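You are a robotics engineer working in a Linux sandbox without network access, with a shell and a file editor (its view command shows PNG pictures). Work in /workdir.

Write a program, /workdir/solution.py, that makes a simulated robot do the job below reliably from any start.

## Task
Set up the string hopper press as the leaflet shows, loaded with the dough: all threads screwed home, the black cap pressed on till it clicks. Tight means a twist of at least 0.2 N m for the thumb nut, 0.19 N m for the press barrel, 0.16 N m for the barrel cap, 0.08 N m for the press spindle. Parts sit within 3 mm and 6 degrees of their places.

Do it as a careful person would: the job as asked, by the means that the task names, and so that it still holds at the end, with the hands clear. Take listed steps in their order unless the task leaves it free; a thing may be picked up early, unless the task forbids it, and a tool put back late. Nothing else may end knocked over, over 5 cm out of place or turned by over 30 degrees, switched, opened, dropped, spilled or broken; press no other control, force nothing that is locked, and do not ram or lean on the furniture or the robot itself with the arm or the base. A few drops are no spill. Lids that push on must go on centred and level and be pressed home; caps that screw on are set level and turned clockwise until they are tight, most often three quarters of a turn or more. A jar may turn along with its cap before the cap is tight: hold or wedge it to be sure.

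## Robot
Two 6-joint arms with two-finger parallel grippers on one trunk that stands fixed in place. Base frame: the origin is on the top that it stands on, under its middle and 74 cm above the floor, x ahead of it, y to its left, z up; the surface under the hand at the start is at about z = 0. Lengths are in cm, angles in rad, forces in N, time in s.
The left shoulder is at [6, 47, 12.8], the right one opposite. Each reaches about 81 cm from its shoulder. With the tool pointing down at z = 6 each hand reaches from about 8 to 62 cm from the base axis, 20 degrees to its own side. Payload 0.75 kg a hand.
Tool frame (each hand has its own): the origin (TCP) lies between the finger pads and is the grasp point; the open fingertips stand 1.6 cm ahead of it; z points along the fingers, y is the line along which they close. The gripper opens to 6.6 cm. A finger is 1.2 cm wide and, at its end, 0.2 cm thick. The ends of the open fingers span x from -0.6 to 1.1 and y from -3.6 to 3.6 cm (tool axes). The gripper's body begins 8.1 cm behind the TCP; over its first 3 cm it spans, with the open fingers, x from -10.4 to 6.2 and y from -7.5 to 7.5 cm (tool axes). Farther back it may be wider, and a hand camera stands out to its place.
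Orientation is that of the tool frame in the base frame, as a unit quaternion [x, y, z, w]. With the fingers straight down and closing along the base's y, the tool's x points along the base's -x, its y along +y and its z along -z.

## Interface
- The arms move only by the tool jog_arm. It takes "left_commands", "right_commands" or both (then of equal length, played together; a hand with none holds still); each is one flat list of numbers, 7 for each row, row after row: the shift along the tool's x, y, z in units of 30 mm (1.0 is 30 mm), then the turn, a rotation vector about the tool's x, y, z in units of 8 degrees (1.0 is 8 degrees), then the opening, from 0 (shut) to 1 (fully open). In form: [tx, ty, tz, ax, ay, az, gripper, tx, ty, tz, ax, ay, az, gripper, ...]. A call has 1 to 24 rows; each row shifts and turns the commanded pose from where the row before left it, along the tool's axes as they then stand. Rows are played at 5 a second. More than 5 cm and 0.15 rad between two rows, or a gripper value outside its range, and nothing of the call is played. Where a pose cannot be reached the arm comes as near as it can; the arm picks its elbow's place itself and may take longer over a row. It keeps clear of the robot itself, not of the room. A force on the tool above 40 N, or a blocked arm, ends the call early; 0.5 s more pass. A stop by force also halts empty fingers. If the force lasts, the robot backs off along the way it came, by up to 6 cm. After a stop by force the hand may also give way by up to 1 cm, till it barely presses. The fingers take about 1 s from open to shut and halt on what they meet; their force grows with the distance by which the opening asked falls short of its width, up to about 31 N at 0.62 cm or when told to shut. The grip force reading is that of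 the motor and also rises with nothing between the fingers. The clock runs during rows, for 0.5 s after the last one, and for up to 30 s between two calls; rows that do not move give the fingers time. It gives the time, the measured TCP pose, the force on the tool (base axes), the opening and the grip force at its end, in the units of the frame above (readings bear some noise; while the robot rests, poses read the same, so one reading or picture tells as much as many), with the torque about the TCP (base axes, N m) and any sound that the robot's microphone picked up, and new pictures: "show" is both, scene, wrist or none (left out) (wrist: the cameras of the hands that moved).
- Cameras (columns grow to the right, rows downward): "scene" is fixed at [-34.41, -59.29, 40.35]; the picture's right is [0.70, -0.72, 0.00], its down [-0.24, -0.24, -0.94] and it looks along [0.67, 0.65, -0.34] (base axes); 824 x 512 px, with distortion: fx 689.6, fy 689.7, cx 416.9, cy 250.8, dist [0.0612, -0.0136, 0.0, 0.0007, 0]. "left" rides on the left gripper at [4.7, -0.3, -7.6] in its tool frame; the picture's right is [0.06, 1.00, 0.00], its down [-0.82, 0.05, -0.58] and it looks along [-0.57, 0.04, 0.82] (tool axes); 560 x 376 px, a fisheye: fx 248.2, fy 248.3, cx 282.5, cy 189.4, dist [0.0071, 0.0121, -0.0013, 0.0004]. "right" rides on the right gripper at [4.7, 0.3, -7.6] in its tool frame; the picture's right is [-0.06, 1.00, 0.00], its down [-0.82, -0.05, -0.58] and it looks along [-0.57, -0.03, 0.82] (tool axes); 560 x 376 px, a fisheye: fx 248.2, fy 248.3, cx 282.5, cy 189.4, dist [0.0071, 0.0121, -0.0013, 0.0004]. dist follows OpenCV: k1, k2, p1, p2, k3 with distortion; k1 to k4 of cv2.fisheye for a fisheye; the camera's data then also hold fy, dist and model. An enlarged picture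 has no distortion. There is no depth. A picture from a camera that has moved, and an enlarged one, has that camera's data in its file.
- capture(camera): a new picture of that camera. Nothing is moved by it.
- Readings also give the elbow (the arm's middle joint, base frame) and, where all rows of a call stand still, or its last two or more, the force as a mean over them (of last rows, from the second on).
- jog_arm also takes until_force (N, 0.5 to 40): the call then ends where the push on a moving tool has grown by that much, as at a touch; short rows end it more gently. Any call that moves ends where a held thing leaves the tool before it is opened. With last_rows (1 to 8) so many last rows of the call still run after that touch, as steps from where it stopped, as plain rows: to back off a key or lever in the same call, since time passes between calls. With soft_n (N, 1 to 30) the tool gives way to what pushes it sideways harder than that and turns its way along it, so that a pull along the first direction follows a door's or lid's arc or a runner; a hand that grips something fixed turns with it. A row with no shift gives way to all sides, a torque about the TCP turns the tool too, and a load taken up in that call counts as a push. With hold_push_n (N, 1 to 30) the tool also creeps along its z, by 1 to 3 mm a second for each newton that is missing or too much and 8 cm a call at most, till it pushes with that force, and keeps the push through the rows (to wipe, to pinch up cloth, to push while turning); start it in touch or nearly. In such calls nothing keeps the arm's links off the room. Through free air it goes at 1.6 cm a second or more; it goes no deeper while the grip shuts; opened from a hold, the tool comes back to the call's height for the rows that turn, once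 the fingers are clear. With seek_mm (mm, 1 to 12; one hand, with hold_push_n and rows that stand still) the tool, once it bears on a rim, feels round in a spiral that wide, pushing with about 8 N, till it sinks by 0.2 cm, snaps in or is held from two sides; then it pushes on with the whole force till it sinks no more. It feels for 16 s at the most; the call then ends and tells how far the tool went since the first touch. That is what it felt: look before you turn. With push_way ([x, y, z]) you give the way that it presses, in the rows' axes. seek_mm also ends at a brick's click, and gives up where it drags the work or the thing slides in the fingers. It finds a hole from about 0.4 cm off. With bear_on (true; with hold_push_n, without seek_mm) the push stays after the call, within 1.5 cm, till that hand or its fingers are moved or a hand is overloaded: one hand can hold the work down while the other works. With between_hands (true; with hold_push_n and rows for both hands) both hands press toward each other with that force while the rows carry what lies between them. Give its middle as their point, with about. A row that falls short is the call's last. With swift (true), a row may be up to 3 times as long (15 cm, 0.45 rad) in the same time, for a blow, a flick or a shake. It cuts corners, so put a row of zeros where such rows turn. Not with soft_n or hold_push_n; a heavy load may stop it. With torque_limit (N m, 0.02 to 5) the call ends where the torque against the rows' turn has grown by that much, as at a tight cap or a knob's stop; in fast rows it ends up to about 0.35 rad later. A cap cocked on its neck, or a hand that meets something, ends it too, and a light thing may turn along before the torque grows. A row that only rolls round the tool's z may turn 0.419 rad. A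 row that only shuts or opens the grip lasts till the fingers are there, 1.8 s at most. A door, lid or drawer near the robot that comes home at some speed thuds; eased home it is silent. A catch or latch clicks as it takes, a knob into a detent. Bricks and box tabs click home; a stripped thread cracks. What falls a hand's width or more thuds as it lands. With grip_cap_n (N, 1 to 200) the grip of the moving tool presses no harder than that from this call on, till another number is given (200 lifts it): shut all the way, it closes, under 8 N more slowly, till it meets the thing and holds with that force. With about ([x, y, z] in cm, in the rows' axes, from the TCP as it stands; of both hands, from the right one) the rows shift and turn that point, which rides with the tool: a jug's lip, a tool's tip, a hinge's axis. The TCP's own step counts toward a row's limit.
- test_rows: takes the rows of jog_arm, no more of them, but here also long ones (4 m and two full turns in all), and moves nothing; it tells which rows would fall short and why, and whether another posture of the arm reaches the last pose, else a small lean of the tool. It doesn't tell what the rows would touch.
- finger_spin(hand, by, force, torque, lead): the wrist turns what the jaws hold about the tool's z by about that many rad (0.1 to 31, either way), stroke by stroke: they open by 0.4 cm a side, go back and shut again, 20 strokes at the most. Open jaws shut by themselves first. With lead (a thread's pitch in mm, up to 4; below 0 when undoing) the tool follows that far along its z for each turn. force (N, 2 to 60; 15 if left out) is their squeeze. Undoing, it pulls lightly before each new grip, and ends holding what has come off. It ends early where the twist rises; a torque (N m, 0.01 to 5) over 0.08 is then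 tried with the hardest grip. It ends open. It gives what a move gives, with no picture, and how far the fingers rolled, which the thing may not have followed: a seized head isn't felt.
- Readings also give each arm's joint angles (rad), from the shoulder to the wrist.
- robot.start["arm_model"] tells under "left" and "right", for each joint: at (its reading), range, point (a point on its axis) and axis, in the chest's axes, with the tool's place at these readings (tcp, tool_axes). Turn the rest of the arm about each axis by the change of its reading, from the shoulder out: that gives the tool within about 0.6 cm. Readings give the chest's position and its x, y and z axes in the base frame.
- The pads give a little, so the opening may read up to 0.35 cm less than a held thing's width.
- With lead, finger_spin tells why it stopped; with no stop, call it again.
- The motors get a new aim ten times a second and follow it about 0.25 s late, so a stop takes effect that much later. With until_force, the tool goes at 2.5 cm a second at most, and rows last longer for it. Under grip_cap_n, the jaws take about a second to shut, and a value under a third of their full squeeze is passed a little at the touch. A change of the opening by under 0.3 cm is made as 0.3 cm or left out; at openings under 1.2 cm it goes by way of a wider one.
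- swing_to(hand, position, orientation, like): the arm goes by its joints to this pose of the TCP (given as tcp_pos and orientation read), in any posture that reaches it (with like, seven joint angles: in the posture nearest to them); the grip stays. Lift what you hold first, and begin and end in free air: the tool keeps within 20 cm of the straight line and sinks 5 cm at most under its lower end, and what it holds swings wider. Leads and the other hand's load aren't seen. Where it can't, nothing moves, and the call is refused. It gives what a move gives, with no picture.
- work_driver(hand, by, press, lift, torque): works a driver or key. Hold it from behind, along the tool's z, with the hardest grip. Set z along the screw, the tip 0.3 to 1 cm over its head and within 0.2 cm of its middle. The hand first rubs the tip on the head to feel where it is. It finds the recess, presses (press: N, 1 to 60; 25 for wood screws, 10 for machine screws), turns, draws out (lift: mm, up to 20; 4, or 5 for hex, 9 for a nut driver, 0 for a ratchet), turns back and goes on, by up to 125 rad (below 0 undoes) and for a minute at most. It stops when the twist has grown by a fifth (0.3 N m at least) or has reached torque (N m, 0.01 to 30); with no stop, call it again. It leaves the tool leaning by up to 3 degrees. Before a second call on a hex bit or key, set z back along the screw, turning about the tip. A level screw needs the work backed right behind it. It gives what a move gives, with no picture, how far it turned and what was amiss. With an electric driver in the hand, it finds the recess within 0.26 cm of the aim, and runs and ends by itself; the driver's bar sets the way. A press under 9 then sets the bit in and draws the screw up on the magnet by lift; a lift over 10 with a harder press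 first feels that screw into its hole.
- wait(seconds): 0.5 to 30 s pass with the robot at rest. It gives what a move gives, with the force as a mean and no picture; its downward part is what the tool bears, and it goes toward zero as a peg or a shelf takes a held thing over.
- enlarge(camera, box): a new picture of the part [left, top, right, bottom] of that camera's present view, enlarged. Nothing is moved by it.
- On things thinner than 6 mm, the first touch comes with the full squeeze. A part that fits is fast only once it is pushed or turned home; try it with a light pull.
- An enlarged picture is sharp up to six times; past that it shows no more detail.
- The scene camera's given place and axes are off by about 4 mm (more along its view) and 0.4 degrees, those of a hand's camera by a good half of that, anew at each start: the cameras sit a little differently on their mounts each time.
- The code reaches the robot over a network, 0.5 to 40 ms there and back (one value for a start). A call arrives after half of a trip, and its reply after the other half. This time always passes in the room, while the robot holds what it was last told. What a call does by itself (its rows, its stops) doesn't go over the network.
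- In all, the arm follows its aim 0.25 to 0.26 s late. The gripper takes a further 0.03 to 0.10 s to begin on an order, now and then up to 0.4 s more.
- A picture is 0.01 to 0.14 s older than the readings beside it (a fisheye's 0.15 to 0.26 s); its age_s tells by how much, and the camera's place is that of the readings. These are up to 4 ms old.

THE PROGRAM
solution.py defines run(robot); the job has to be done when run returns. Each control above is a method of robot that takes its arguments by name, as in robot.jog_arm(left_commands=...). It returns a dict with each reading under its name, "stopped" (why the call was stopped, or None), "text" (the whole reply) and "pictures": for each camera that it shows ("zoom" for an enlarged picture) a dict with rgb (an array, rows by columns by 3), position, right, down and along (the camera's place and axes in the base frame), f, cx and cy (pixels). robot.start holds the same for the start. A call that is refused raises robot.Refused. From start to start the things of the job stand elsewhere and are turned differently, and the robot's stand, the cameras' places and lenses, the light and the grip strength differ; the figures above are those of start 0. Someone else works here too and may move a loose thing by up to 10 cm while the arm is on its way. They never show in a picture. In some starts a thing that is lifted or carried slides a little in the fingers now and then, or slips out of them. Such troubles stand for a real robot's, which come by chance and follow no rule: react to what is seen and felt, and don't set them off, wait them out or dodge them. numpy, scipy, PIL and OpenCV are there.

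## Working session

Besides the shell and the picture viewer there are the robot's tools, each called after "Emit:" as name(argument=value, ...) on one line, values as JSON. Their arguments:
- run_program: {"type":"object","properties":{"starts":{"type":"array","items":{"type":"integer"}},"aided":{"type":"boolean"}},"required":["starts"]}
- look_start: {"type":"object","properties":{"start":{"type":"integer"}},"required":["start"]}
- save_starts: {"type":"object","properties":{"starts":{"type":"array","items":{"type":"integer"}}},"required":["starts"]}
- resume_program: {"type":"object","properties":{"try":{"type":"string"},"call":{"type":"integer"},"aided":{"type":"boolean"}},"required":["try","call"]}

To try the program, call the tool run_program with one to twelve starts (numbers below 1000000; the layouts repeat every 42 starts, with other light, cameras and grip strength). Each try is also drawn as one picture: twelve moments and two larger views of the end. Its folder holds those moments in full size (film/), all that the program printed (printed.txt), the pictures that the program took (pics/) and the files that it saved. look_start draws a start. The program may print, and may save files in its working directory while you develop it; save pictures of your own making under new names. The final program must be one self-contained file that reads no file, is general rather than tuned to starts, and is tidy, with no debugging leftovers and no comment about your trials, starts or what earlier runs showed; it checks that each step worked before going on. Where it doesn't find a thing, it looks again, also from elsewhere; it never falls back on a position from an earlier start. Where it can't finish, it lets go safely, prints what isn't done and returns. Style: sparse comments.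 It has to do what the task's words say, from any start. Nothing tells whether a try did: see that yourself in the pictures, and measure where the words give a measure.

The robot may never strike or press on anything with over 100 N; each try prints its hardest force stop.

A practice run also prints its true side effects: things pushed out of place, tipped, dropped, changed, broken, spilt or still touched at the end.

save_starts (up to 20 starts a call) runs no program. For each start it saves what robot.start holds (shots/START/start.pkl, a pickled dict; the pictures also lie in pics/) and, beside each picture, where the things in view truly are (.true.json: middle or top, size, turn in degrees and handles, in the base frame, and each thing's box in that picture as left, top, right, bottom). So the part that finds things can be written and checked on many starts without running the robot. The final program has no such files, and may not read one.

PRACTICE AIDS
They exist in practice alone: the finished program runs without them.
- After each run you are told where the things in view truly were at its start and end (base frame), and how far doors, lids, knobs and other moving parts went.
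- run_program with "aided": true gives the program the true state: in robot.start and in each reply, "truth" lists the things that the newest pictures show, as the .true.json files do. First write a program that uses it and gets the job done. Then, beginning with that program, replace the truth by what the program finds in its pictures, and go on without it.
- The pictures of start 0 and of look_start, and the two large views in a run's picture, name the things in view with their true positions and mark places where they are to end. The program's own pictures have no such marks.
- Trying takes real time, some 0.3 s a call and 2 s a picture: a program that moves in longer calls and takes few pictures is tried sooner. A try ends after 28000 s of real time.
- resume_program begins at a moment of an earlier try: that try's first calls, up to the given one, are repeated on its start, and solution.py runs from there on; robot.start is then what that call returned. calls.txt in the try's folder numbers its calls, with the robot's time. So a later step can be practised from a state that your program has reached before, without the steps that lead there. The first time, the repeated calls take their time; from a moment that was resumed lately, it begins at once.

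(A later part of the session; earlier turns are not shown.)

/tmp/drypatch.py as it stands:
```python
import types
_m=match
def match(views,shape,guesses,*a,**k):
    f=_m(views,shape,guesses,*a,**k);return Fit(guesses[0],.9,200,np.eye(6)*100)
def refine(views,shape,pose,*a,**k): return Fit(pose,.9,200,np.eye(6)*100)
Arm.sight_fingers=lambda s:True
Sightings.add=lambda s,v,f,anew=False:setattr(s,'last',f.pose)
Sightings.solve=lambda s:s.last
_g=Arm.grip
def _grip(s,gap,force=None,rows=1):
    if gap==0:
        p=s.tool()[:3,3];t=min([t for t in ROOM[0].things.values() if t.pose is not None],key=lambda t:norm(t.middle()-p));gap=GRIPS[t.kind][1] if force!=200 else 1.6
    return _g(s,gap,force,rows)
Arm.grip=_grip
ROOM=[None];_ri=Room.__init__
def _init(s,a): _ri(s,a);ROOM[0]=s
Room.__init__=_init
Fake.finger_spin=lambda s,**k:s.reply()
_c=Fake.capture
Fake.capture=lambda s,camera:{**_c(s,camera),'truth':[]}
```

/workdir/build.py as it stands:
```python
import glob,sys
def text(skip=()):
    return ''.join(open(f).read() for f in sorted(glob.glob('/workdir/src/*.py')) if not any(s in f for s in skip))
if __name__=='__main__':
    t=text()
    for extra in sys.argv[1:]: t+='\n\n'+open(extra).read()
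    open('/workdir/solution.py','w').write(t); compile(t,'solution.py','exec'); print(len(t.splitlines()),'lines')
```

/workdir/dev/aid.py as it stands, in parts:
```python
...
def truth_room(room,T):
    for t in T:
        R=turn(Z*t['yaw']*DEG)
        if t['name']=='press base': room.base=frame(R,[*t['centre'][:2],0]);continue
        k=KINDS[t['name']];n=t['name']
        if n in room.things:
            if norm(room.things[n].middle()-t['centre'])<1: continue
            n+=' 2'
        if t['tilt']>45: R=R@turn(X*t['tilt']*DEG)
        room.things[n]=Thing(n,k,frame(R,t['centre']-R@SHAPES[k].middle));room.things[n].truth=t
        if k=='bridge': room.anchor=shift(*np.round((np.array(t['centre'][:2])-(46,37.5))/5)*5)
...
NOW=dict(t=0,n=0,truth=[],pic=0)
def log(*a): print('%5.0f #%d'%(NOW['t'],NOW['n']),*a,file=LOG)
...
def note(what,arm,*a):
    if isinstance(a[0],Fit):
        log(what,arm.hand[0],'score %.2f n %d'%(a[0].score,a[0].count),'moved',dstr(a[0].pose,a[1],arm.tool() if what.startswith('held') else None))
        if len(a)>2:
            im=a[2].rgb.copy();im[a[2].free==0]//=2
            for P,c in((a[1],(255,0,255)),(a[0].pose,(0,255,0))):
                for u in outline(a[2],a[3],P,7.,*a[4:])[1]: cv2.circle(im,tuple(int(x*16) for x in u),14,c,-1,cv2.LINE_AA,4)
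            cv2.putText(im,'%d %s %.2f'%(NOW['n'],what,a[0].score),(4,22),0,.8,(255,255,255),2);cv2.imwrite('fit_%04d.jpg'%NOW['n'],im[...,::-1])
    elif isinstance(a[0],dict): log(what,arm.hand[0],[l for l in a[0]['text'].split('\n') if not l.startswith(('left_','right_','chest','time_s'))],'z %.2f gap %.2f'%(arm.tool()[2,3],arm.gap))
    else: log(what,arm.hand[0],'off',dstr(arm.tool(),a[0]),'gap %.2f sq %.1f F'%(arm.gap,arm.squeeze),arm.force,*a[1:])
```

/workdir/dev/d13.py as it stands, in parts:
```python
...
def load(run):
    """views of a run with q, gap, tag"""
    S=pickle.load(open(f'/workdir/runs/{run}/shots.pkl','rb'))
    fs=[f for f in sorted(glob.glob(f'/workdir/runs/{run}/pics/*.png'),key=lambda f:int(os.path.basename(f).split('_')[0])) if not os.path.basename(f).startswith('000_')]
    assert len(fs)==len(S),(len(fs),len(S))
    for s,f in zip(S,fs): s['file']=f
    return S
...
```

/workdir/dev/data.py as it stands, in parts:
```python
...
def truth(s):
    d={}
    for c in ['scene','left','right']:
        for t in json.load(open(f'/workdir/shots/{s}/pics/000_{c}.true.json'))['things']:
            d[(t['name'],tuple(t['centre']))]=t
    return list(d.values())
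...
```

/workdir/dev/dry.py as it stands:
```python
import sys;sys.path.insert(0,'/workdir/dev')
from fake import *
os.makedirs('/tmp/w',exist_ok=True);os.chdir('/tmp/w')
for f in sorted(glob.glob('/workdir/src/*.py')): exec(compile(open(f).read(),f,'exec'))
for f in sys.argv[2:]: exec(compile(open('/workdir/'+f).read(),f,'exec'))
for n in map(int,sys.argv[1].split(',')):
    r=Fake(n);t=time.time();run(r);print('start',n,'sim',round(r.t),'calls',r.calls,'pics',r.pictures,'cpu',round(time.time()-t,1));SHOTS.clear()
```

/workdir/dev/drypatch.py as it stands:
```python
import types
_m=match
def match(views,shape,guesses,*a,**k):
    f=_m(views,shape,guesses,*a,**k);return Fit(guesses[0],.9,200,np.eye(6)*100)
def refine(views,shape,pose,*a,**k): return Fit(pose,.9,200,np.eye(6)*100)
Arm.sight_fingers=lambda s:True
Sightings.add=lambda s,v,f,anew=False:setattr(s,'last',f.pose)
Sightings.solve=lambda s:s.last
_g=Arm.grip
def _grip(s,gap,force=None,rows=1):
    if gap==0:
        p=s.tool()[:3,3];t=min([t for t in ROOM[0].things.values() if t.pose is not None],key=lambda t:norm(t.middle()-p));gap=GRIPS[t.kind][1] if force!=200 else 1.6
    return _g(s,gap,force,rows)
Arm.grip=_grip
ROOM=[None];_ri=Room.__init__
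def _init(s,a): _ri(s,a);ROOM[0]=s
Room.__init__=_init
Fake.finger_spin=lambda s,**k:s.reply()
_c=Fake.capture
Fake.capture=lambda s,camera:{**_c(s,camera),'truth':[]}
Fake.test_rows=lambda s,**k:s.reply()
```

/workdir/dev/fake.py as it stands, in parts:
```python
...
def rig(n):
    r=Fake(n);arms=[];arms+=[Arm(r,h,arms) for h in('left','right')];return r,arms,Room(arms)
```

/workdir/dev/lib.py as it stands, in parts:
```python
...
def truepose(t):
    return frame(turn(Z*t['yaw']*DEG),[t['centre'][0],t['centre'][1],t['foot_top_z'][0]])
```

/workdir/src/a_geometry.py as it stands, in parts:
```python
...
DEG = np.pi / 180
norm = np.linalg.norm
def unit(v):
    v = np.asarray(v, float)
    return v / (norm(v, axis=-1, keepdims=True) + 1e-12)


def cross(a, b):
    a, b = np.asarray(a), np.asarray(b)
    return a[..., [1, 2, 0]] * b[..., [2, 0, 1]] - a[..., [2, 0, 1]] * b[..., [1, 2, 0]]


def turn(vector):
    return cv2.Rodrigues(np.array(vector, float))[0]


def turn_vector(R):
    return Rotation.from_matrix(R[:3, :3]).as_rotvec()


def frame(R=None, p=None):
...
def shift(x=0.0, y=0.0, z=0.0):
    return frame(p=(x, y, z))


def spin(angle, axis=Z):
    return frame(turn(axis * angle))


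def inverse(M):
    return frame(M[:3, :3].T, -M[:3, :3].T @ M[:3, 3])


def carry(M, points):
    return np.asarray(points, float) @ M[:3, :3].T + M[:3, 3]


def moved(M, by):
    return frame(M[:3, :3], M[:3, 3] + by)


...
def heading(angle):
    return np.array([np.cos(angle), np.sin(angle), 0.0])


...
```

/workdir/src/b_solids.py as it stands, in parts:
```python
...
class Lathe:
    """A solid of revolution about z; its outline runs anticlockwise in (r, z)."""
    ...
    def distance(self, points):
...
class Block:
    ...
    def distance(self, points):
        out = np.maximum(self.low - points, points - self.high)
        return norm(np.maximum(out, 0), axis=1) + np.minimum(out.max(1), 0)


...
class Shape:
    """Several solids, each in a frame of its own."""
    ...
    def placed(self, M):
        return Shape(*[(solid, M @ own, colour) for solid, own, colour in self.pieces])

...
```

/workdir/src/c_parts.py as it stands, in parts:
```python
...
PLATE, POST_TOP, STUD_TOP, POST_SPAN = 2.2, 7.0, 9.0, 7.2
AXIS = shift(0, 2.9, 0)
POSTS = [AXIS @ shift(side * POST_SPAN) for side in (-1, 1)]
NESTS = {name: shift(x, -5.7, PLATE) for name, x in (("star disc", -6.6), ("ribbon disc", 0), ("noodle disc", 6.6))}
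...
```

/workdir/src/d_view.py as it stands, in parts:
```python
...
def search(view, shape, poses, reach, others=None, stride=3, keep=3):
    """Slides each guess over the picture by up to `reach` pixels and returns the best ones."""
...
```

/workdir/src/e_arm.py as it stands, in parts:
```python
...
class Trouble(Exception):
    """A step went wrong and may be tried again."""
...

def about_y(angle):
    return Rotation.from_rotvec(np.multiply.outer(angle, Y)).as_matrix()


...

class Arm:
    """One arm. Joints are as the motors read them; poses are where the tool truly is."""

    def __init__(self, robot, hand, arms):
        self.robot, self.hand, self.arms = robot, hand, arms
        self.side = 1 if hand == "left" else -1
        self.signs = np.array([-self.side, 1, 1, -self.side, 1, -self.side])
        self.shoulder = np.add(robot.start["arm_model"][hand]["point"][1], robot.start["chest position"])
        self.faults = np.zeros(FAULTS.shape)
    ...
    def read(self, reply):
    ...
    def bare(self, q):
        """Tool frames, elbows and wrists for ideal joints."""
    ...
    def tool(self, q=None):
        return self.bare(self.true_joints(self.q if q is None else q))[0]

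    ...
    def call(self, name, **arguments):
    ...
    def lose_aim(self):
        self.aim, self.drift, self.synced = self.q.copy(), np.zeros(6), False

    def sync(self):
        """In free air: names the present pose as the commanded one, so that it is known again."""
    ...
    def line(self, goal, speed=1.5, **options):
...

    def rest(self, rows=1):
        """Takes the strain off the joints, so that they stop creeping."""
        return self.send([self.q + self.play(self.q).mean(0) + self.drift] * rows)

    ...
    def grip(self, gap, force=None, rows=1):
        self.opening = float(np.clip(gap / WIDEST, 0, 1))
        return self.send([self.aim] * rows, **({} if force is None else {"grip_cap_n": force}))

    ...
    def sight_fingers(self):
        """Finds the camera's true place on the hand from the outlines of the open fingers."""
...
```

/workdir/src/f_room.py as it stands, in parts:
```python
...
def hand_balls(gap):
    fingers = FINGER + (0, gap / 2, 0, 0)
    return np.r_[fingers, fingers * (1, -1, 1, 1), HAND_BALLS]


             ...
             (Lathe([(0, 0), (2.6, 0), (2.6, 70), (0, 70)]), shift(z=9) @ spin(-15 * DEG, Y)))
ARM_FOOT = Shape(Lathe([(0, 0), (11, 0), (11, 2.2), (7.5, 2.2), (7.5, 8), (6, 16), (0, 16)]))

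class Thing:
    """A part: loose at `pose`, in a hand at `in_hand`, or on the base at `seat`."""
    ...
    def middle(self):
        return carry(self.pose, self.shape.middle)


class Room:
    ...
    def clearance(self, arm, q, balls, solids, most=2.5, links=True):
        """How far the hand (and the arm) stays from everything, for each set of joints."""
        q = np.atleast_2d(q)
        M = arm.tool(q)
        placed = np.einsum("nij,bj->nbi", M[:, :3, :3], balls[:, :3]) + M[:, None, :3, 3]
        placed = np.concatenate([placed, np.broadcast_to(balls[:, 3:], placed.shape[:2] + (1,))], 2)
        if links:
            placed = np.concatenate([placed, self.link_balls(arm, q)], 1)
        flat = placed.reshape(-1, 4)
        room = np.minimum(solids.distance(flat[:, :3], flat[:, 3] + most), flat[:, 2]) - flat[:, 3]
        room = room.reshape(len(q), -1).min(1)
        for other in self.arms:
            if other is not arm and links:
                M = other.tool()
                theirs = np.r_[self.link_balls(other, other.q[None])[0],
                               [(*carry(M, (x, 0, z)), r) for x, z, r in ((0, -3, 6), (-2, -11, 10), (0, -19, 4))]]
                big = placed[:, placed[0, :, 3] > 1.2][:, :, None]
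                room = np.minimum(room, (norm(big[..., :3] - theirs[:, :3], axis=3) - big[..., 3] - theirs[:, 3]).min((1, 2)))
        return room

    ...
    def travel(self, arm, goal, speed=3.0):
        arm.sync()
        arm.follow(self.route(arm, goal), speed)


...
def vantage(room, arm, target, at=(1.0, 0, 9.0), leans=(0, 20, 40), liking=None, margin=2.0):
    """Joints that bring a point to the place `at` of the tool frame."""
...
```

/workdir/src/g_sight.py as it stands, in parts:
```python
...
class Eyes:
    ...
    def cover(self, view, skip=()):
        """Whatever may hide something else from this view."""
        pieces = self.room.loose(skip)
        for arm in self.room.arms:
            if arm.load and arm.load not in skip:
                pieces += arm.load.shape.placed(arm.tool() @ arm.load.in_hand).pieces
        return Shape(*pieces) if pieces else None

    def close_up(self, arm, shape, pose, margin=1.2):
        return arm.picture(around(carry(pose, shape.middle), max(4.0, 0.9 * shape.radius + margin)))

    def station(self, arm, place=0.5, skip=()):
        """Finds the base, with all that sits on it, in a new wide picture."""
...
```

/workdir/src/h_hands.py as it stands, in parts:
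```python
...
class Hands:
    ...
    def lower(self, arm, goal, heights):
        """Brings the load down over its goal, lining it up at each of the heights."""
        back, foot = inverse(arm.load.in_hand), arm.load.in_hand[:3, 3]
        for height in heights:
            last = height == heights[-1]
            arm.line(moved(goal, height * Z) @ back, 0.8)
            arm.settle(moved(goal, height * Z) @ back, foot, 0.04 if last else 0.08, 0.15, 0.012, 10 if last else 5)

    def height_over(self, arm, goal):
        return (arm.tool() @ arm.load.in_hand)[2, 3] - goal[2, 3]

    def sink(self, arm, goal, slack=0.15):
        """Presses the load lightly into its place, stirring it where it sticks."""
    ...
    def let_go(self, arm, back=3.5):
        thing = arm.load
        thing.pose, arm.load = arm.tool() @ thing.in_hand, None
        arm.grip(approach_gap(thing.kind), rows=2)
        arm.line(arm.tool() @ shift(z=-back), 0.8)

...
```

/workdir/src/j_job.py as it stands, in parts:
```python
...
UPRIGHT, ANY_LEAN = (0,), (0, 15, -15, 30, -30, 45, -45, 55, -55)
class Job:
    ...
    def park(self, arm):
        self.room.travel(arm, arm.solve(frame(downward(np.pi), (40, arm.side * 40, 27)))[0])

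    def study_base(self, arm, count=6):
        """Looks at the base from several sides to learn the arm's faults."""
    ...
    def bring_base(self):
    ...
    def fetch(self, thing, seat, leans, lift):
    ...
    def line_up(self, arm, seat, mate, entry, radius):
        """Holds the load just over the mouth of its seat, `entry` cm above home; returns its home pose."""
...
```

```bash
cd /workdir && cat > dev/self15.py <<'E'
from fake import *
import re
r,arms,room=rig(3);arm=arms[0]
O=pickle.load(open('/workdir/runs/015_start3/self.pkl','rb'));D=[]
for P,q,t in O:
    m=re.search(r'short: row ([\d, ]+) \((.*)',t)
    bad=[int(x) for x in m.group(1).split(',')] if m else []
    first=bad[0]-8 if bad else 99
    if m and 'body' not in m.group(2): print(t[:200]);continue
    if first<=1: continue
    for k in range(2,len(P)):
        if k<=first: D.append((q[k],k==first))
Q=np.array([d[0] for d in D]);B=np.array([d[1] for d in D])
if __name__=='__main__':
    cl=room.clearance(arm,Q,hand_balls(6.6),room.trunk,8);M=arm.bare(Q)[0];near=M[:,1,3]>26
    for nm,s in(('shoulder',near),('pole',~near)):
        print(nm,B[s].sum(),'bad clearance',np.percentile(cl[B&s],[0,10,50,90,100]),'good',np.percentile(cl[~B&s],[0,1,10,50]))
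    for i in np.flatnonzero(B)[np.argsort(-cl[B])][:22]:
        hb=hand_balls(6.6);W=carry(M[i],hb[:,:3]);d=room.trunk.distance(W,20)-hb[:,3];k=d.argmin()
        print('%.1f'%cl[i],hb[k].round(1),(W[k]-arm.shoulder*(1,1,0)*near[i]).round(1),'r %.1f'%norm((W[k]-arm.shoulder*near[i])[:2]),Q[i].round(2))
E
cd dev && python self15.py
```

```text
shoulder 134 bad clearance [-3.628 -0.692  1.341  2.478  3.803] good [-3.274 -1.745  0.161  2.493]
pole 11 bad clearance [-1.932 -1.639 -1.422 -0.981 -0.909] good [-2.582 -1.464 -0.13   2.169]
3.8 [0.9 3.5 1.5 0.1] [10.6  4.3  6.9] r 11.4 [ 0.4  -0.07  2.38 -0.17  1.6   0.46]
3.4 [-0.5 -3.5  1.5  0.1] [ 7.6 -8.   8.1] r 11.0 [-0.8  -0.34  2.46 -0.16  1.52 -2.87]
3.3 [-0.5  3.5  1.5  0.1] [11.7  3.6  5.4] r 12.3 [ 0.2  -0.13  2.43 -0.09  1.36 -0.62]
3.3 [-0.5 -3.5  1.5  0.1] [ 5.9 -9.2  8. ] r 10.9 [-0.94  0.05  2.32 -0.1   1.55  2.16]
3.2 [-0.5  3.5  1.5  0.1] [10.7 -1.7  6.5] r 10.8 [-0.08 -0.19  2.45  0.09  1.39 -2.62]
3.2 [ 1.8  5.  -4.   1.2] [ 9.   7.  11.1] r 11.4 [ 0.6  -0.39  2.55 -0.17  1.19 -0.52]
3.1 [-0.5  3.5  1.5  0.1] [10.8  4.2  5.4] r 11.6 [ 0.67  0.04  2.39 -0.3   1.46 -0.64]
3.1 [0.9 3.5 1.5 0.1] [ 9.1 -5.4  9. ] r 10.6 [-0.77 -0.05  2.35 -0.03  1.62 -0.24]
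2.9 [ -1.2   6.  -10.    2. ] [10.8  2.9 15.1] r 11.2 [ 0.34 -0.43  2.62  0.    0.95 -1.91]
2.7 [ 5.2  0.  -8.   1.4] [ 1.7 -9.7 17.7] r 9.8 [-1.5  -0.49  2.55 -0.04  1.34  0.3 ]
2.7 [-0.5  3.5  1.5  0.1] [ 9.9 -2.4  8.7] r 10.2 [ 0.04 -0.05  2.38  0.01  1.6  -2.77]
2.6 [ 1.3 -4.1 -0.7  0.6] [ 8.  -6.7  9.6] r 10.4 [-0.93 -0.32  2.5   0.3   1.41  0.31]
2.6 [-0.5 -3.5  1.5  0.1] [ -0.8 -13.4   3.5] r 13.4 [-1.76 -0.46  2.65  0.    0.95  2.24]
2.5 [ 0.1 -3.5  1.2  0.2] [12.8  3.9  3.4] r 13.4 [ 0.29 -0.43  2.64  0.    0.92  1.56]
2.4 [ 0.9 -3.5  1.5  0.1] [11.7  2.7  4.5] r 12.1 [ 0.08 -0.17  2.48 -0.09  1.35  2.8 ]
2.4 [-0.5 -3.5  1.5  0.1] [ -5.1 -10.9   4.6] r 12.0 [-1.94  0.09  2.35  0.12  1.48  0.43]
2.4 [  1.2  -6.  -10.    2. ] [ 8. -7. 15.] r 10.6 [-1.06 -0.39  2.66  0.59  1.08  0.83]
2.3 [-0.5 -3.5  1.5  0.1] [13.1 -2.6  2.9] r 13.4 [-0.34 -0.45  2.67  0.    0.93  2.26]
2.3 [-0.4 -3.5  1.2  0.2] [ -0.5 -13.4   2.9] r 13.4 [-1.71 -0.43  2.66  0.    0.91  2.11]
2.3 [ -9.6  -1.  -11.8   2. ] [ 1.4 -7.8 19.8] r 7.9 [-0.68 -0.64  2.64  0.    1.14  2.47]
2.3 [ 2.2 -5.2 -5.3  1.2] [  3.4 -10.3   9.1] r 10.9 [-1.73 -0.12  2.61  0.64  1.26  0.15]
2.3 [-1.1 -5.  -4.   1.2] [10.  -3.7 10.1] r 10.6 [-0.9  -0.17  2.59  0.58  1.34  0.86]
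```

```bash
cd /workdir/dev && cat > /tmp/t.py <<'E'
import sys;sys.path.insert(0,'/workdir/dev')
from self15 import *
from scipy.optimize import minimize
M,el,wr=arm.bare(Q);s=M[:,1,3]>26;M,el,B,Q=M[s],el[s],B[s],Q[s]
hb=hand_balls(6.6);W=np.einsum('nij,bj->nbi',M[:,:3,:3],hb[:,:3])+M[:,None,:3,3]
def seg(W,a,b):
    d=(b-a)[:,None];u=np.clip(((W-a[:,None])*d).sum(2)/(d*d).sum(2),0,1);return norm(W-a[:,None]-u[...,None]*d,axis=2)
S=np.tile(arm.shoulder,(len(Q),1))
def model(x):
    rad=hb[:,3]+np.where(hb[:,2]>-3,x[3],np.where(hb[:,2]<-7.9,x[4],0))
    a=(seg(W,S*(1,1,0),S*(1,1,0)+Z*x[1])-rad).min(1)-x[0]
    b=(seg(W,S,el)-rad).min(1)-x[2]
    return np.minimum(a,b)
def loss(x):
    d=model(x);return np.where(B,4*np.logaddexp(0,(d+.2)/.3),np.logaddexp(0,-(d+.2)/.3)).sum()
for x0 in([10,8,7,0,0],[11,4,8,0,0],[9,12,6,0,0]):
    r=minimize(loss,x0,method='Powell');d=model(r.x);print(r.x,r.fun,np.percentile(d[B],[0,10,50,90,100]),np.percentile(d[~B],[0,1,10]))
E
python /tmp/t.py
```

```text
[10.611  3.088  2.91   1.625  0.318] 484.3351389118022 [-3.035 -1.73  -0.763  0.076  0.619] [-2.545 -1.214  0.021]
[12.342  3.038  4.725 -0.266 -1.495] 448.3414518388836 [-2.844 -1.73  -0.701 -0.069  0.63 ] [-2.355 -1.065  0.026]
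[9.401 3.089 1.7   2.835 1.527] 484.33511055952226 [-3.035 -1.73  -0.763  0.076  0.619] [-2.546 -1.214  0.021]
```

```bash
cd /workdir && python - <<'E'
p='src/f_room.py';s=open(p).read()
s=s.replace("ARM_FOOT = Shape(Lathe([(0, 0), (11, 0), (11, 2.2), (7.5, 2.2), (7.5, 8), (6, 16), (0, 16)]))",
"ARM_FOOT = Shape(Lathe([(0, 0), (12.5, 0), (12.5, 4.5), (11.5, 8), (9, 11.8), (5, 15), (0, 16)]))")
s=s.replace('''        for other in self.arms:
            if other is not arm and links:
''','''        if links:
            upper = unit(arm.bare(q)[1] - arm.shoulder)[:, None]
            own = placed[:, np.flatnonzero(balls[:, 3] > 1.2)]
            room = np.minimum(room, (norm(cross(own[..., :3] - arm.shoulder, upper), axis=2) - own[..., 3] - 4.0
                                     + 99 * (((own[..., :3] - arm.shoulder) * upper).sum(2) < 0)).min(1))
        for other in self.arms:
            if other is not arm and links:
''')
open(p,'w').write(s)
E
cd dev; python self15.py | head -2; cd ..
cat > dev/mech.py <<'E'
class Proxy:
    def __init__(s,r,start=None): s.r=r;s.Refused=r.Refused;s.start=start or r.start
    def __getattr__(s,n): return getattr(s.r,n)
def seen_truth(job,cams=('scene',)):
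    T=[]
    for c in cams: T+=job.arms[0].call('capture',camera=c)['truth']
    return T
def tr(job,name):
    T=[t for t in NOW['truth'] if t['name']==name.replace(' 2','')] or [t for t in seen_truth(job) if t['name']==name.replace(' 2','')]
    for t in T[:2]: log('   truth',name,t['centre'],'local',carry(inverse(job.room.base),t['centre']),'yaw',t['yaw'],'tilt',t['tilt'],t['foot_top_z'])
def aided_pose(job,t):
    room=job.room;c=np.array(t.truth['centre'],float);G=[];arm=job.arms[int(c[1]<room.anchor[1,3]+5)]
    for a in np.arange(24)*np.pi/12:
        R=turn(heading(a)*t.truth['tilt']*DEG)@turn(Z*t.truth['yaw']*DEG);G.append(frame(R,c-R@t.shape.middle))
    t.pose=G[0]
    if t.truth['tilt']<4: return
    room.travel(arm,vantage(room,arm,c,(3.0,0,6+t.shape.radius),margin=3));arm.rest()
    v=job.eyes.close_up(arm,t.shape,t.pose,2)
    f=match([v],t.shape,G,(1,1,.5),.12,job.eyes.cover(v,[t]),np.eye(3));note(t.name,arm,f,t.pose,v,t.shape);t.pose=f.pose;job.park(arm)
def aided_find(job,t):
    for a in job.arms: job.park(a)
    for attempt in range(3):
        T=[u for u in seen_truth(job,('scene','left','right')) if u['name']==t.name.replace(' 2','')]
        others=[o.middle() for o in job.room.things.values() if o is not t and o.kind==t.kind and o.pose is not None]
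        T=[u for u in T if all(norm(o-u['centre'])>2 for o in others)]
        if T: t.truth=T[0];log('refound',T[0]);aided_pose(job,t);break
        for a in job.arms: job.room.travel(a,vantage(job.room,a,np.array([(12,a.side*22,0),(35,a.side*20,0),(20,0,0)][attempt]),(0,0,22)))
    for a in job.arms: job.park(a)
def start(robot):
    job=Job(robot);room=job.room;T=list(robot.start['truth'])+seen_truth(job,('left','right'))
    truth_room(room,T)
    for arm in job.arms: arm.sync();log('fingers',arm.sight_fingers())
    for arm in job.arms: job.park(arm)
    for arm in job.arms: job.study_base(arm);job.park(arm);log('faults',(arm.faults*1e3).round())
    return job
def save(job,tag):
    S=dict(n=NOW['n'],base=job.room.base,anchor=job.room.anchor,things={n:(t.kind,t.pose,t.seat,t.in_hand,getattr(t,'truth',None)) for n,t in job.room.things.items()},
      arms=[dict(mount=a.mount,faults=a.faults,aim=a.aim,drift=a.drift,synced=a.synced,opening=a.opening,load=a.load and a.load.name,q=a.q,gap=a.gap) for a in job.arms],extra=EXTRA)
    pickle.dump(S,open('state_%s.pkl'%tag.replace(' ','_'),'wb'));log('SAVED',tag)
EXTRA={}
def restore(robot,run,tag):
    S=pickle.load(open(f'/workdir/runs/{run}/state_{tag}.pkl','rb'));st=pickle.load(open('/workdir/shots/%s/start.pkl'%run.split('start')[1].split('_')[0],'rb'))
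    job=Job(Proxy(robot,st));room=job.room;room.base,room.anchor=S['base'],S['anchor'];NOW['n']=S['n'];EXTRA.update(S.get('extra',{}))
    for n,(k,p,s,h,u) in S['things'].items(): t=room.things[n]=Thing(n,k,p);t.seat,t.in_hand,t.truth=s,h,u
    for a,d in zip(job.arms,S['arms']): a.__dict__.update(d);a.load=room.things.get(d['load']);a.read(robot.start)
    return job
def get(job,t,seat,leans,lift):
    log('=====',t.name)
    if t.truth['tilt']>3: aided_pose(job,t)
    for k in range(3):
        try: return job.fetch(t,seat,leans,lift)
        except Trouble as e:
            log('TROUBLE',e)
            for a in job.arms:
                if a.load: raise
                if a.tool()[2,3]<15: a.grip(6.6);a.line(a.tool()@shift(z=-4))
            aided_find(job,t)
    raise Trouble('gave up')
def done(job,arm,t,goal):
    room=job.room;job.hands.let_go(arm);t.seat=inverse(room.base)@goal;t.pose=goal;arm.rest()
    job.eyes.station(arm,skip=[t]);v=job.eyes.close_up(arm,t.shape,t.pose);o=job.eyes.cover(v,[t])
    f=match([v],t.shape,[t.pose],.2,(.03,.03,.12),o);note('check '+t.name,arm,f,t.pose,v,t.shape,o);tr(job,t.name);tr(job,'press base')
    job.park(arm);save(job,t.name);return f
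def guard(f):
    def run(robot):
        try: f(robot)
        except Trouble as e: log('TROUBLE',e);print('trouble',e)
        except Exception: log(traceback.format_exc());print('crash')
    return run
def put(job,n,seat,entry,rad,mate=None,leans=ANY_LEAN[:5]):
    t=job.room.things[n];hands=job.hands
    arm=get(job,t,seat,leans,entry+2)
    goal=job.line_up(arm,seat,job.room.things.get(mate),entry,rad)
    if entry>1: hands.lower(arm,goal,[entry-.6])
    log('sunk',hands.sink(arm,goal));return done(job,arm,t,goal)
def screw(job,n,seat,entry,rad,mate,torque,pitch,calls=2):
    t=job.room.things[n];hands=job.hands
    arm=get(job,t,seat,UPRIGHT,entry+2)
    goal=job.line_up(arm,seat,job.room.things.get(mate),entry,rad);EXTRA['goal']=goal;save(job,'pre_'+n)
    arm.line(moved(goal,(entry-1.0)*Z)@inverse(t.in_hand),.25);note('touch',arm,goal@inverse(t.in_hand));arm.rest()
    for k in range(calls): hands.screw(arm,torque,pitch);log('height',hands.height_over(arm,goal))
    arm.sync();return done(job,arm,t,goal)
E
cat > dev/m_mech.py <<'E'
@guard
def run(robot):
    job=start(robot);room=job.room
    job.bring_base();log('base',room.base[:2,3]);save(job,'base')
    for n in NESTS: put(job,n,NESTS[n],.3,2.4)
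    put(job,'steel saucer',AXIS@shift(z=PLATE),.3,4)
    put(job,'press bridge',AXIS@shift(z=7),2.0,7.5)
    for n,P in zip(('thumb nut','thumb nut 2'),POSTS): screw(job,n,P@shift(z=7.48),1.52,.8,None,.3,2.0)
    put(job,'steel disc',AXIS@shift(z=7.91),.5,2.3,'press bridge')
    put(job,'dough roll',AXIS@shift(z=8.11),.8,2.0,'steel disc')
E
sed -i "s/^Fake.capture=.*/Fake.capture=lambda s,camera:{**_c(s,camera),'truth':s.start['truth']}/" dev/drypatch.py
time python dev/dry.py 3,2,13,7 dev/aid.py dev/drypatch.py dev/mech.py dev/m_mech.py; grep -A8 "TROUBLE\|Traceback" /tmp/w/log.txt | cut -c1-150 | head -30
```

```text
shoulder 134 bad clearance [-3.771 -2.368 -1.164 -0.404 -0.051] good [-3.282 -2.055 -0.645  1.405]
pole 11 bad clearance [-1.932 -1.639 -1.422 -0.981 -0.909] good [-2.582 -1.479 -0.149  2.162]
start 3 sim 474 calls 349 pics 81 cpu 5.5
start 2 sim 481 calls 360 pics 83 cpu 6.2
start 13 sim 450 calls 344 pics 82 cpu 5.6
start 7 sim 430 calls 333 pics 80 cpu 5.4
real	0m23.055s
user	0m22.412s
sys	0m0.474s
```

```bash
cd /workdir && python build.py dev/aid.py dev/mech.py dev/m_mech.py
```

```text
1723 lines
```

Emit:
run_program(starts=[3,2,13], aided=true)

```text
start 3: the program ran to its end; ended at 236 s after 144 calls; force stops 0; side effects: none; picture: runs/016_start3/film.png
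truly, at the start (base frame, cm): press base middle [37.7, -4.0, 4.5], turned 10.0 degrees; steel saucer middle [29.2, 32.6, 1.9], turned -171.0 degrees; press bridge middle [46.0, 27.5, 2.6], turned -90.0 degrees; steel disc middle [20.9, -20.0, 1.5], turned 126.0 degrees; star disc middle [5.2, 28.6, 0.6], turned 129.0 degrees; ribbon disc middle [6.5, 15.7, 0.6], turned 126.0 degrees; noodle disc middle [14.1, 17.2, 0.6], turned 107.0 degrees; dough roll middle [38.8, -36.7, 3.3], turned -3.0 degrees; press piston middle [22.3, -45.8, 2.1], turned -145.0 degrees; hand wheel middle [35.6, -22.3, 1.7], turned 67.0 degrees; thumb nut middle [35.9, 23.4, 1.8], turned -55.0 degrees; thumb nut middle [37.3, 14.2, 1.8], turned 173.0 degrees; press barrel middle [45.3, -22.7, 5.2], turned 90.0 degrees; barrel cap middle [45.3, -31.5, 2.6], turned 90.0 degrees; press spindle middle [26.8, -36.8, 2.2], turned 8.0 degrees; wheel cap middle [37.5, -42.9, 1.7], turned -105.0 degrees
truly, at the end (base frame, cm): press base middle [21.1, -5.3, 4.5], turned 13.0 degrees; steel saucer middle [29.2, 32.6, 1.9], turned -171.0 degrees; press bridge middle [46.0, 27.5, 2.6], turned -90.0 degrees; steel disc middle [20.9, -20.0, 1.5], turned 126.0 degrees; star disc middle [16.0, -12.9, 2.8], turned -49.0 degrees; ribbon disc middle [9.9, 6.8, 0.6], turned -102.0 degrees; noodle disc middle [14.1, 17.2, 0.6], turned 107.0 degrees; dough roll middle [38.8, -36.7, 3.3], turned -3.0 degrees; press piston middle [22.3, -45.8, 2.1], turned -145.0 degrees; hand wheel middle [35.6, -22.3, 1.7], turned 67.0 degrees; thumb nut middle [35.9, 23.4, 1.8], turned -55.0 degrees; thumb nut middle [37.3, 14.2, 1.8], turned 173.0 degrees; press barrel middle [45.3, -22.7, 5.2], turned 90.0 degrees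; barrel cap middle [45.3, -31.5, 2.6], turned 90.0 degrees; press spindle middle [26.8, -36.8, 2.2], turned 8.0 degrees; wheel cap middle [37.5, -42.9, 1.7], turned -105.0 degrees
trouble the left arm was stopped: stopped in row 23 (left hand): the held thing left the tool; the commanded pose is now the measured one

start 2: the program ran to its end; ended at 599 s after 337 calls; force stops 0; side effects: hp bridge is still touched; picture: runs/016_start2/film.png
truly, at the start (base frame, cm): press base middle [41.2, 7.4, 4.5], turned -91.0 degrees; steel saucer middle [34.5, 42.0, 1.9], turned -90.0 degrees; press bridge middle [46.0, 37.5, 2.6], turned -90.0 degrees; steel disc middle [22.8, -9.7, 1.5], turned 123.0 degrees; star disc middle [22.2, 44.4, 1.5], turned 77.0 degrees; ribbon disc middle [23.1, 23.0, 1.5], turned 124.0 degrees; noodle disc middle [3.9, 22.0, 0.6], turned 108.0 degrees; dough roll middle [22.9, -18.5, 3.3], turned 5.0 degrees; press piston middle [21.7, -30.8, 2.3], turned 57.0 degrees; hand wheel middle [34.0, -11.7, 1.7], turned -11.0 degrees; thumb nut middle [38.9, 30.8, 1.8], turned -117.0 degrees; thumb nut middle [36.5, 25.1, 1.8], turned 102.0 degrees; press barrel middle [44.4, -11.4, 3.6], turned -127.0 degrees; barrel cap middle [30.2, -27.3, 2.6], turned -70.0 degrees; press spindle middle [32.8, -45.7, 1.3], turned -76.0 degrees; wheel cap middle [40.8, -31.6, 1.7], turned -73.0 degrees
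truly, at the end (base frame, cm): press base middle [17.7, 5.3, 4.5], turned -75.0 degrees; steel saucer middle [20.0, 5.9, 3.2], turned -44.0 degrees; press bridge middle [20.1, 5.9, 7.7], turned 106.0 degrees; steel disc middle [22.8, -9.7, 1.5], turned 123.0 degrees; star disc middle [10.0, 10.0, 2.8], turned -15.0 degrees; ribbon disc middle [11.8, 3.6, 2.8], turned 106.0 degrees; noodle disc middle [13.4, -2.8, 2.8], turned 162.0 degrees; dough roll middle [22.9, -18.5, 3.3], turned 5.0 degrees; press piston middle [21.7, -30.8, 2.3], turned 57.0 degrees; hand wheel middle [34.0, -11.7, 1.7], turned -11.0 degrees; thumb nut middle [18.2, 12.9, 8.9], turned 92.0 degrees; thumb nut middle [36.5, 25.1, 1.8], turned 102.0 degrees; press barrel middle [44.4, -11.4, 3.6], turned -127.0 degrees; barrel cap middle [30.2, -27.3, 2.6], turned -70.0 degrees; press spindle middle [32.8, -45.7, 1.3], turned -76.0 degrees; wheel cap middle [40.8, -31.6, 1.7], turned -73.0 degrees
trouble a straight move leaves the arm's range

start 13: the program ran to its end; ended at 173 s after 106 calls; force stops 0; side effects: none; picture: runs/016_start13/film.png
truly, at the start (base frame, cm): press base middle [32.8, -3.4, 4.5], turned 167.0 degrees; steel saucer middle [34.6, 35.2, 1.9], turned 0.0 degrees; press bridge middle [46.0, 27.5, 2.6], turned -90.0 degrees; steel disc middle [22.1, -37.4, 1.5], turned 100.0 degrees; star disc middle [17.0, 37.1, 0.6], turned 18.0 degrees; ribbon disc middle [24.8, 29.7, 1.5], turned -9.0 degrees; noodle disc middle [18.9, 26.2, 1.0], turned -100.0 degrees; dough roll middle [36.7, -36.7, 3.3], turned 98.0 degrees; press piston middle [42.4, -46.3, 1.9], turned -127.0 degrees; hand wheel middle [26.7, -24.3, 1.7], turned -46.0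 degrees; thumb nut middle [33.5, 21.5, 1.8], turned 90.0 degrees; thumb nut middle [35.3, 17.1, 1.8], turned -172.0 degrees; press barrel middle [45.3, -22.7, 5.2], turned 90.0 degrees; barrel cap middle [51.8, -40.0, 2.3], turned -175.0 degrees; press spindle middle [35.9, -28.9, 2.2], turned -149.0 degrees; wheel cap middle [26.1, -44.6, 1.7], turned 62.0 degrees
truly, at the end (base frame, cm): press base middle [17.3, -0.3, 4.5], turned 174.0 degrees; steel saucer middle [34.6, 35.2, 1.9], turned 0.0 degrees; press bridge middle [46.0, 27.5, 2.6], turned -90.0 degrees; steel disc middle [22.1, -37.4, 1.5], turned 100.0 degrees; star disc middle [15.3, 42.5, 0.6], turned 16.0 degrees; ribbon disc middle [24.8, 29.7, 1.5], turned -9.0 degrees; noodle disc middle [18.9, 26.2, 1.0], turned -100.0 degrees; dough roll middle [36.7, -36.7, 3.3], turned 98.0 degrees; press piston middle [42.4, -46.3, 1.9], turned -127.0 degrees; hand wheel middle [26.7, -24.3, 1.7], turned -46.0 degrees; thumb nut middle [33.5, 21.5, 1.8], turned 90.0 degrees; thumb nut middle [35.3, 17.1, 1.8], turned -172.0 degrees; press barrel middle [45.3, -22.7, 5.2], turned 90.0 degrees; barrel cap middle [51.8, -40.0, 2.3], turned -175.0 degrees; press spindle middle [35.9, -28.9, 2.2], turned -149.0 degrees; wheel cap middle [26.1, -44.6, 1.7], turned 62.0 degrees
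crash
```

```bash
cd /workdir; sed -n '/SAVED base/,$p' runs/016_start3/log.txt | grep -v "truth press base" | cut -c1-170; echo; tail -12 runs/016_start13/log.txt | cut -c1-150; echo;  sed -n '/SAVED base/,$p' runs/016_start2/log.txt | grep -v "truth press base\|SAVED\|station" | cut -c1-420
```

```text
  164 #91 SAVED base
  164 #91 ===== star disc
  170 #95 star disc l score 0.84 n 501 moved [ 0.23  0.73 -0.1 ] [ 0.1 -0.  -0.2]
  183 #107 grip l off [-0.05  0.03 -0.01] [-0.1  0.2  0.1] gap 3.91 sq 13.9 F [ 0.07  0.64 -0.47]
  186 #110 held star disc l score 0.77 n 531 moved [0.03 0.   0.  ] [-0.  -0.4  0.1]
  194 #114 station l score 0.71 n 367 moved [-0.17  0.14  0.06] [-0.1  0.1  0. ]
  194 #115 mate l score 0.83 n 314 moved [-0.    0.04  0.03] [ 0.1 -0.1 -0. ]
  194 #116 held star disc l score 0.68 n 502 moved [-0.02  0.01 -0.01] [-0.8 -0.2  4.2]
  203 #123 sink l off [-0.01 -0.19  0.07] [-0.5 -0.  -0.4] gap 3.84 sq 15.3 F [ 0.9 -4.  11.3] 0.3
  204 #124 sunk False
  208 #128 station l score 0.69 n 375 moved [ 0.04 -0.09  0.07] [ 0.2 -0.2  0.1]
  208 #129 check star disc l score 0.82 n 496 moved [-0.06 -0.05  0.11] [-0.7 -0.  -1.9]
  208 #129    truth star disc [16.0, -12.9, 2.8] local [-6.81 -5.75  2.65] yaw -49.0 tilt 0 [2.2, 3.3]
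  214 #131 SAVED star disc
  214 #131 ===== ribbon disc
  221 #135 ribbon disc l score 0.85 n 539 moved [ 0.36  0.63 -0.  ] [ 0.1 -0.  -0.8]
  227 #140 grip l off [-0.   -0.05  0.07] [ 0.  -0.   0.2] gap 3.84 sq 14.6 F [-0.04  1.38 -0.67]
  230 #143 held ribbon disc l score 0.79 n 544 moved [-0.05  0.01  0.02] [-0.2 -0.5  0.1]
  236 #144   !! jog_arm stopped in row 23 (left hand): the held thing left the tool; the commanded pose is now the measured one ['heard: thud', 'stopped in row 23 (left h
  236 #144 TROUBLE the left arm was stopped: stopped in row 23 (left hand): the held thing left the tool; the commanded pose is now the measured one

  File "solution.py", line 1224, in costs
    q, reached = arm.solve(poses)
                 ~~~~~~~~~^^^^^^^
  File "solution.py", line 634, in solve
    R = np.swapaxes(about_z(swivel) @ about_y(upper + bend), -1, -2) @ M[..., :3, :3]
                    ~~~~~~~^^^^^^^^
  File "solution.py", line 572, in about_z
    return Rotation.from_rotvec(np.multiply.outer(angle, Z)).as_matrix()
           ~~~~~~~~~~~~~~~~~~~~^^^^^^^^^^^^^^^^^^^^^^^^^^^^^
  File "scipy/spatial/transform/_rotation.pyx", line 1280, in scipy.spatial.transform._rotation.Rotation.from_rotvec
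ValueError: Expected `rot_vec` to have shape (3,) or (N, 3), got (305, 40, 3)


  196 #113 ===== star disc
  201 #117 star disc l score 0.69 n 574 moved [-0.42  0.31  0.28] [ 0.  -0.1 -0.3]
  207 #122 grip l off [ 0.05 -0.09  0.04] [-0.2 -0.5 -0.2] gap 3.84 sq 13.7 F [ 4.62  0.36 -0.64]
  210 #125 held star disc l score 0.67 n 534 moved [-0.01  0.01  0.08] [ 0.  -0.1  0.2]
  215 #129 mate l score 0.77 n 365 moved [ 0.   -0.02  0.02] [-0.  -0.   0.1]
  215 #130 held star disc l score 0.70 n 553 moved [ 0.   -0.   -0.01] [-0.1  0.  -0. ]
  229 #143 sink l off [-0.01 -0.22  0.07] [-0.3  0.   0.1] gap 3.84 sq 13.5 F [-0.7  1.8 11.2] 0.3
  230 #144 sunk True
  234 #149 check star disc l score 0.68 n 564 moved [-0.03 -0.07  0.09] [0.1 0.3 0.5]
  234 #149    truth star disc [10.3, 10.0, 2.8] local [-6.49 -5.69  2.78] yaw -15.0 tilt 0 [2.2, 3.3]
  239 #150 ===== ribbon disc
  244 #154 ribbon disc l score 0.80 n 531 moved [-0.24 -0.06  0.13] [ 0.1 -0.   0.6]
  253 #161 grip l off [ 0.03 -0.15  0.05] [-0.2 -0.1  0.2] gap 3.86 sq 13.5 F [-0.73  0.9  -0.46]
  255 #164 held ribbon disc l score 0.73 n 499 moved [-0.08 -0.02  0.07] [ 0.  -0.4  0.1]
  259 #168 mate l score 0.77 n 571 moved [-0.03  0.1  -0.  ] [-0.1 -0.1 -0.1]
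  259 #169 held ribbon disc l score 0.66 n 573 moved [ 0.    0.   -0.01] [-0.   0.  -0.1]
  273 #182 sink l off [ 0.05 -0.12 -0.17] [ 0.  -0.   0.1] gap 3.84 sq 13.5 F [ 0.8 -2.3  8.6] 0.3
  274 #183 sunk True
  278 #188 check ribbon disc l score 0.67 n 600 moved [ 0.07 -0.17  0.08] [ 0.5 -0.4  0.9]
  278 #188    truth ribbon disc [12.0, 3.6, 2.8] local [-0.07 -5.48  2.81] yaw 105.0 tilt 0 [2.2, 3.3]
  283 #189 ===== noodle disc
  289 #193 noodle disc l score 0.70 n 489 moved [-0.2 -0.   0.1] [-0.1 -0.1 -0.3]
  298 #201 grip l off [-0.02 -0.11  0.03] [ 0.1 -0.5 -0.2] gap 3.86 sq 13.4 F [ 0.59  1.85 -0.23]
  301 #204 held noodle disc l score 0.70 n 455 moved [0.01 0.01 0.06] [-0.4  0.1  0. ]
  305 #208 mate l score 0.69 n 361 moved [ 0.03 -0.02  0.03] [-0. -0. -0.]
  305 #209 held noodle disc l score 0.62 n 588 moved [-0.    0.01  0.  ] [ 0.1 -0.4 -0. ]
  318 #221 sink l off [-0.05 -0.16 -0.27] [-0.2  0.3 -0. ] gap 3.84 sq 13.1 F [ 1.5 -6.6 12.9] 0.3
  319 #222 sunk True
  323 #227 check noodle disc l score 0.59 n 619 moved [-0.06  0.    0.03] [ 0.1 -0.6 -2.7]
  323 #227    truth noodle disc [13.5, -2.8, 2.8] local [ 6.76 -5.63  2.85] yaw 161.0 tilt 0 [2.2, 3.3]
  329 #228 ===== steel saucer
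  334 #232 steel saucer l score 0.72 n 402 moved [-0.31  0.57  0.15] [-0.   0.2  0. ]
  341 #238 grip l off [ 0.08 -0.11 -0.05] [-0.4 -0.7  0.2] gap 0.13 sq 23.0 F [ 6.1  -1.26  0.17]
  344 #241 held steel saucer l score 0.73 n 253 moved [ 0.01  0.17 -0.06] [1.2 0.1 0.3]
  349 #245 mate l score 0.66 n 485 moved [0.02 0.   0.02] [ 0.  0. -0.]
  349 #246 held steel saucer l score 0.48 n 180 moved [ 0.    0.03 -0.01] [0.3 0.2 0. ]
  360 #254 sink l off [ 0.1   0.07 -0.11] [-0.3 -0.5  0. ] gap 0.13 sq 22.8 F [-0.8  4.7  6.7] 0.3
  361 #255 sunk True
  365 #260 check steel saucer l score 0.63 n 415 moved [ 0.02 -0.04  0.1 ] [ 0.3 -0.1  0. ]
  365 #260    truth steel saucer [20.2, 5.7, 3.2] local [0.34 3.   3.27] yaw -45.0 tilt 0 [2.2, 4.2]
  369 #261 ===== press bridge
  374 #265 press bridge l score 0.64 n 471 moved [-0.23  0.31  0.07] [ 0.3 -0.1  0.2]
  382 #272 grip l off [ 0.07 -0.04  0.05] [-0.1  0.   0.1] gap 5.59 sq 23.3 F [ 5.3  -1.1   0.72]
  384 #275 held press bridge l score 0.65 n 563 moved [-0.03 -0.01  0.02] [-0.1 -0.1 -0. ]
  391 #280 mate l score 0.65 n 144 moved [0.06 0.   0.01] [-0.  -0.  -0.1]
  391 #281 held press bridge l score 0.70 n 540 moved [-0.01  0.    0.04] [-0.3 -0.   0.2]
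  409 #298 sink l off [-0.03 -0.11  0.06] [-0.1  0.1 -0.4] gap 5.59 sq 22.7 F [ 1.7 -2.5 12.8] 0.3
  410 #299 sunk True
  414 #304 check press bridge l score 0.68 n 425 moved [-0.05 -0.07 -0.05] [-0.4  0.  -0.2]
  414 #304    truth press bridge [20.2, 5.7, 7.7] local [0.29 2.95 7.73] yaw 104.0 tilt 0 [7.0, 8.4]
  418 #305 ===== thumb nut
  423 #309 thumb nut l score 0.43 n 217 moved [-0.38  0.46  0.32] [0.  0.1 0. ]
  431 #316 grip l off [-0.05 -0.1   0.06] [-0.4  0.3  0.2] gap 2.71 sq 18.1 F [ 0.39 -0.27 -1.11]
  434 #319 held thumb nut l score 0.41 n 168 moved [-0.04  0.01  0.2 ] [-0.6 -0.2 -0. ]
  438 #323 mate l score 0.64 n 170 moved [0.11 0.06 0.1 ] [-0.1  0.   0. ]
  438 #324 held thumb nut l score 0.37 n 165 moved [-0.05  0.    0.04] [ 0.6 -0.7  0. ]
  447 #332 touch l off [ 0.06 -0.1   0.68] [-0.1  0.   0.3] gap 2.69 sq 16.7 F [ 1.6 -1.6 12. ]
  524 #334 spin l ['fingers rolled: 8.081', 'strokes: 5'] z 9.47 gap 6.55
  524 #334 height -0.5064926327063173
  597 #335 spin l ['fingers rolled: 6.301', 'strokes: 4'] z 8.70 gap 6.59
  597 #335 height -1.2802547393972628
  599 #337 TROUBLE a straight move leaves the arm's range
```

```bash
cd /workdir
python - <<'E'
p='src/e_arm.py';s=open(p).read()
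a=s.index('def about_y');b=s.index('class Arm')
s=s[:a]+'''def about(angle, i, j):
    R = np.zeros(np.shape(angle) + (3, 3))
    R[..., i, i] = R[..., j, j] = np.cos(angle)
    R[..., j, i], R[..., i, j], R[..., 3 - i - j, 3 - i - j] = np.sin(angle), -np.sin(angle), 1
    return R


def about_y(angle):
    return about(angle, 2, 0)


def about_z(angle):
    return about(angle, 0, 1)


'''+s[b:]
s=s.replace('''    def rest(self, rows=1):''','''    def roll(self, angle, rate=0.4, **options):
        """Turns the last joint alone; tells whether a rising twist ended the turn."""
        count = int(abs(angle) / rate) + 1
        rows = [[0, 0, 0, 0, 0, angle / count / (8 * DEG), self.opening]] * count
        for first in range(0, count, 24):
            reply = self.call("jog_arm", **{self.hand + "_commands": np.ravel(rows[first:first + 24]).tolist()}, **options)
            if reply["stopped"]:
                self.lose_aim()
                return True
        self.aim = self.aim + angle * np.eye(6)[5]
        return False

    def rest(self, rows=1):''')
open(p,'w').write(s)
E
grep "SAVED pre" runs/016_start2/log.txt; sed -n 330,336p runs/016_start2/calls.txt
cat > dev/m_nut.py <<'E'
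def state(job,arm,t,goal,tag):
    log(tag,'h %.2f'%job.hands.height_over(arm,goal),'q5 %.3f lead %.3f'%(arm.q[5],arm.aim[5]-arm.q[5]),'gap %.2f sq %.1f'%(arm.gap,arm.squeeze),'F',arm.force,'T',arm.twist,'xy',(arm.tool()[:2,3]-goal[:2,3]))
def peek(job,arm,t,goal):
    v=job.eyes.close_up(arm,t.shape,goal)
    for u in NOW['truth']:
        if norm(np.array(u['centre'][:2])-goal[:2,3])<1.5 and u['name']==t.name.replace(' 2',''): log('    truth',u['centre'],u['yaw'],u['tilt'],u['foot_top_z'])
@guard
def run(robot):
    job=restore(robot,'016_start2','pre_thumb_nut');room=job.room;hands=job.hands;arm=job.arms[0];t=arm.load;goal=EXTRA['goal'];entry=1.52;back=inverse(t.in_hand)
    state(job,arm,t,goal,'start');peek(job,arm,t,goal)
    arm.roll(-2.6-arm.q[5]);goal=goal@spin(-turn_vector(inverse(goal@back)@arm.tool())[2]);hands.lower(arm,goal,[entry+.2]);state(job,arm,t,goal,'rolled')
    for h in (1.4,1.2,1.0):
        arm.line(moved(goal,h*Z)@back,.15);state(job,arm,t,goal,'down')
    peek(job,arm,t,goal)
    for k in range(9):
        for part in range(3):
            hit=arm.roll((2.7-arm.q[5])/(3-part),.25,torque_limit=.1);state(job,arm,t,goal,'turn %s'%hit)
            if hit: break
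            arm.line(moved(arm.tool(),-.06*Z),.1)
        peek(job,arm,t,goal)
        if hit: break
        arm.rest();arm.grip(3.7,rows=2);arm.roll(-2.7-arm.q[5]);state(job,arm,t,goal,'back');arm.grip(0,20,2)
    save(job,'seated')
    for k in range(12):
        arm.roll(.03);state(job,arm,t,goal,'tighten')
    peek(job,arm,t,goal)
E
python build.py dev/aid.py dev/mech.py dev/m_nut.py; python - <<'E'
import re
s=open('/workdir/dev/dry.py').read()
E
python dev/dry.py 2 dev/aid.py dev/drypatch.py dev/mech.py dev/m_nut.py; tail -3 /tmp/w/log.txt
```

```text
  418 #305 SAVED press bridge
  445 #331 SAVED pre_thumb nut
330 443.9 s jog_arm
331 444.8 s jog_arm
332 447.2 s jog_arm
333 447.9 s jog_arm
334 524.4 s finger_spin
335 597.0 s finger_spin
336 597.7 s swing_to
1758 lines
trouble a straight move leaves the arm's range
start 2 sim 31 calls 16 pics 1 cpu 0.1
    0 #331 start h 11.94 q5 -0.899 lead 1.038 gap 6.59 sq 0.1 F [ 0.2 -1.1  0. ] T [ 0.   -0.09  0.  ] xy [14.93  0.58]
   31 #347 rolled h -1.47 q5 3.118 lead 1.188 gap 0.00 sq 0.1 F [ 0.2 -1.1  0. ] T [ 0.   -0.09  0.  ] xy [-0.65 -6.33]
   31 #347 TROUBLE a straight move leaves the arm's range
```

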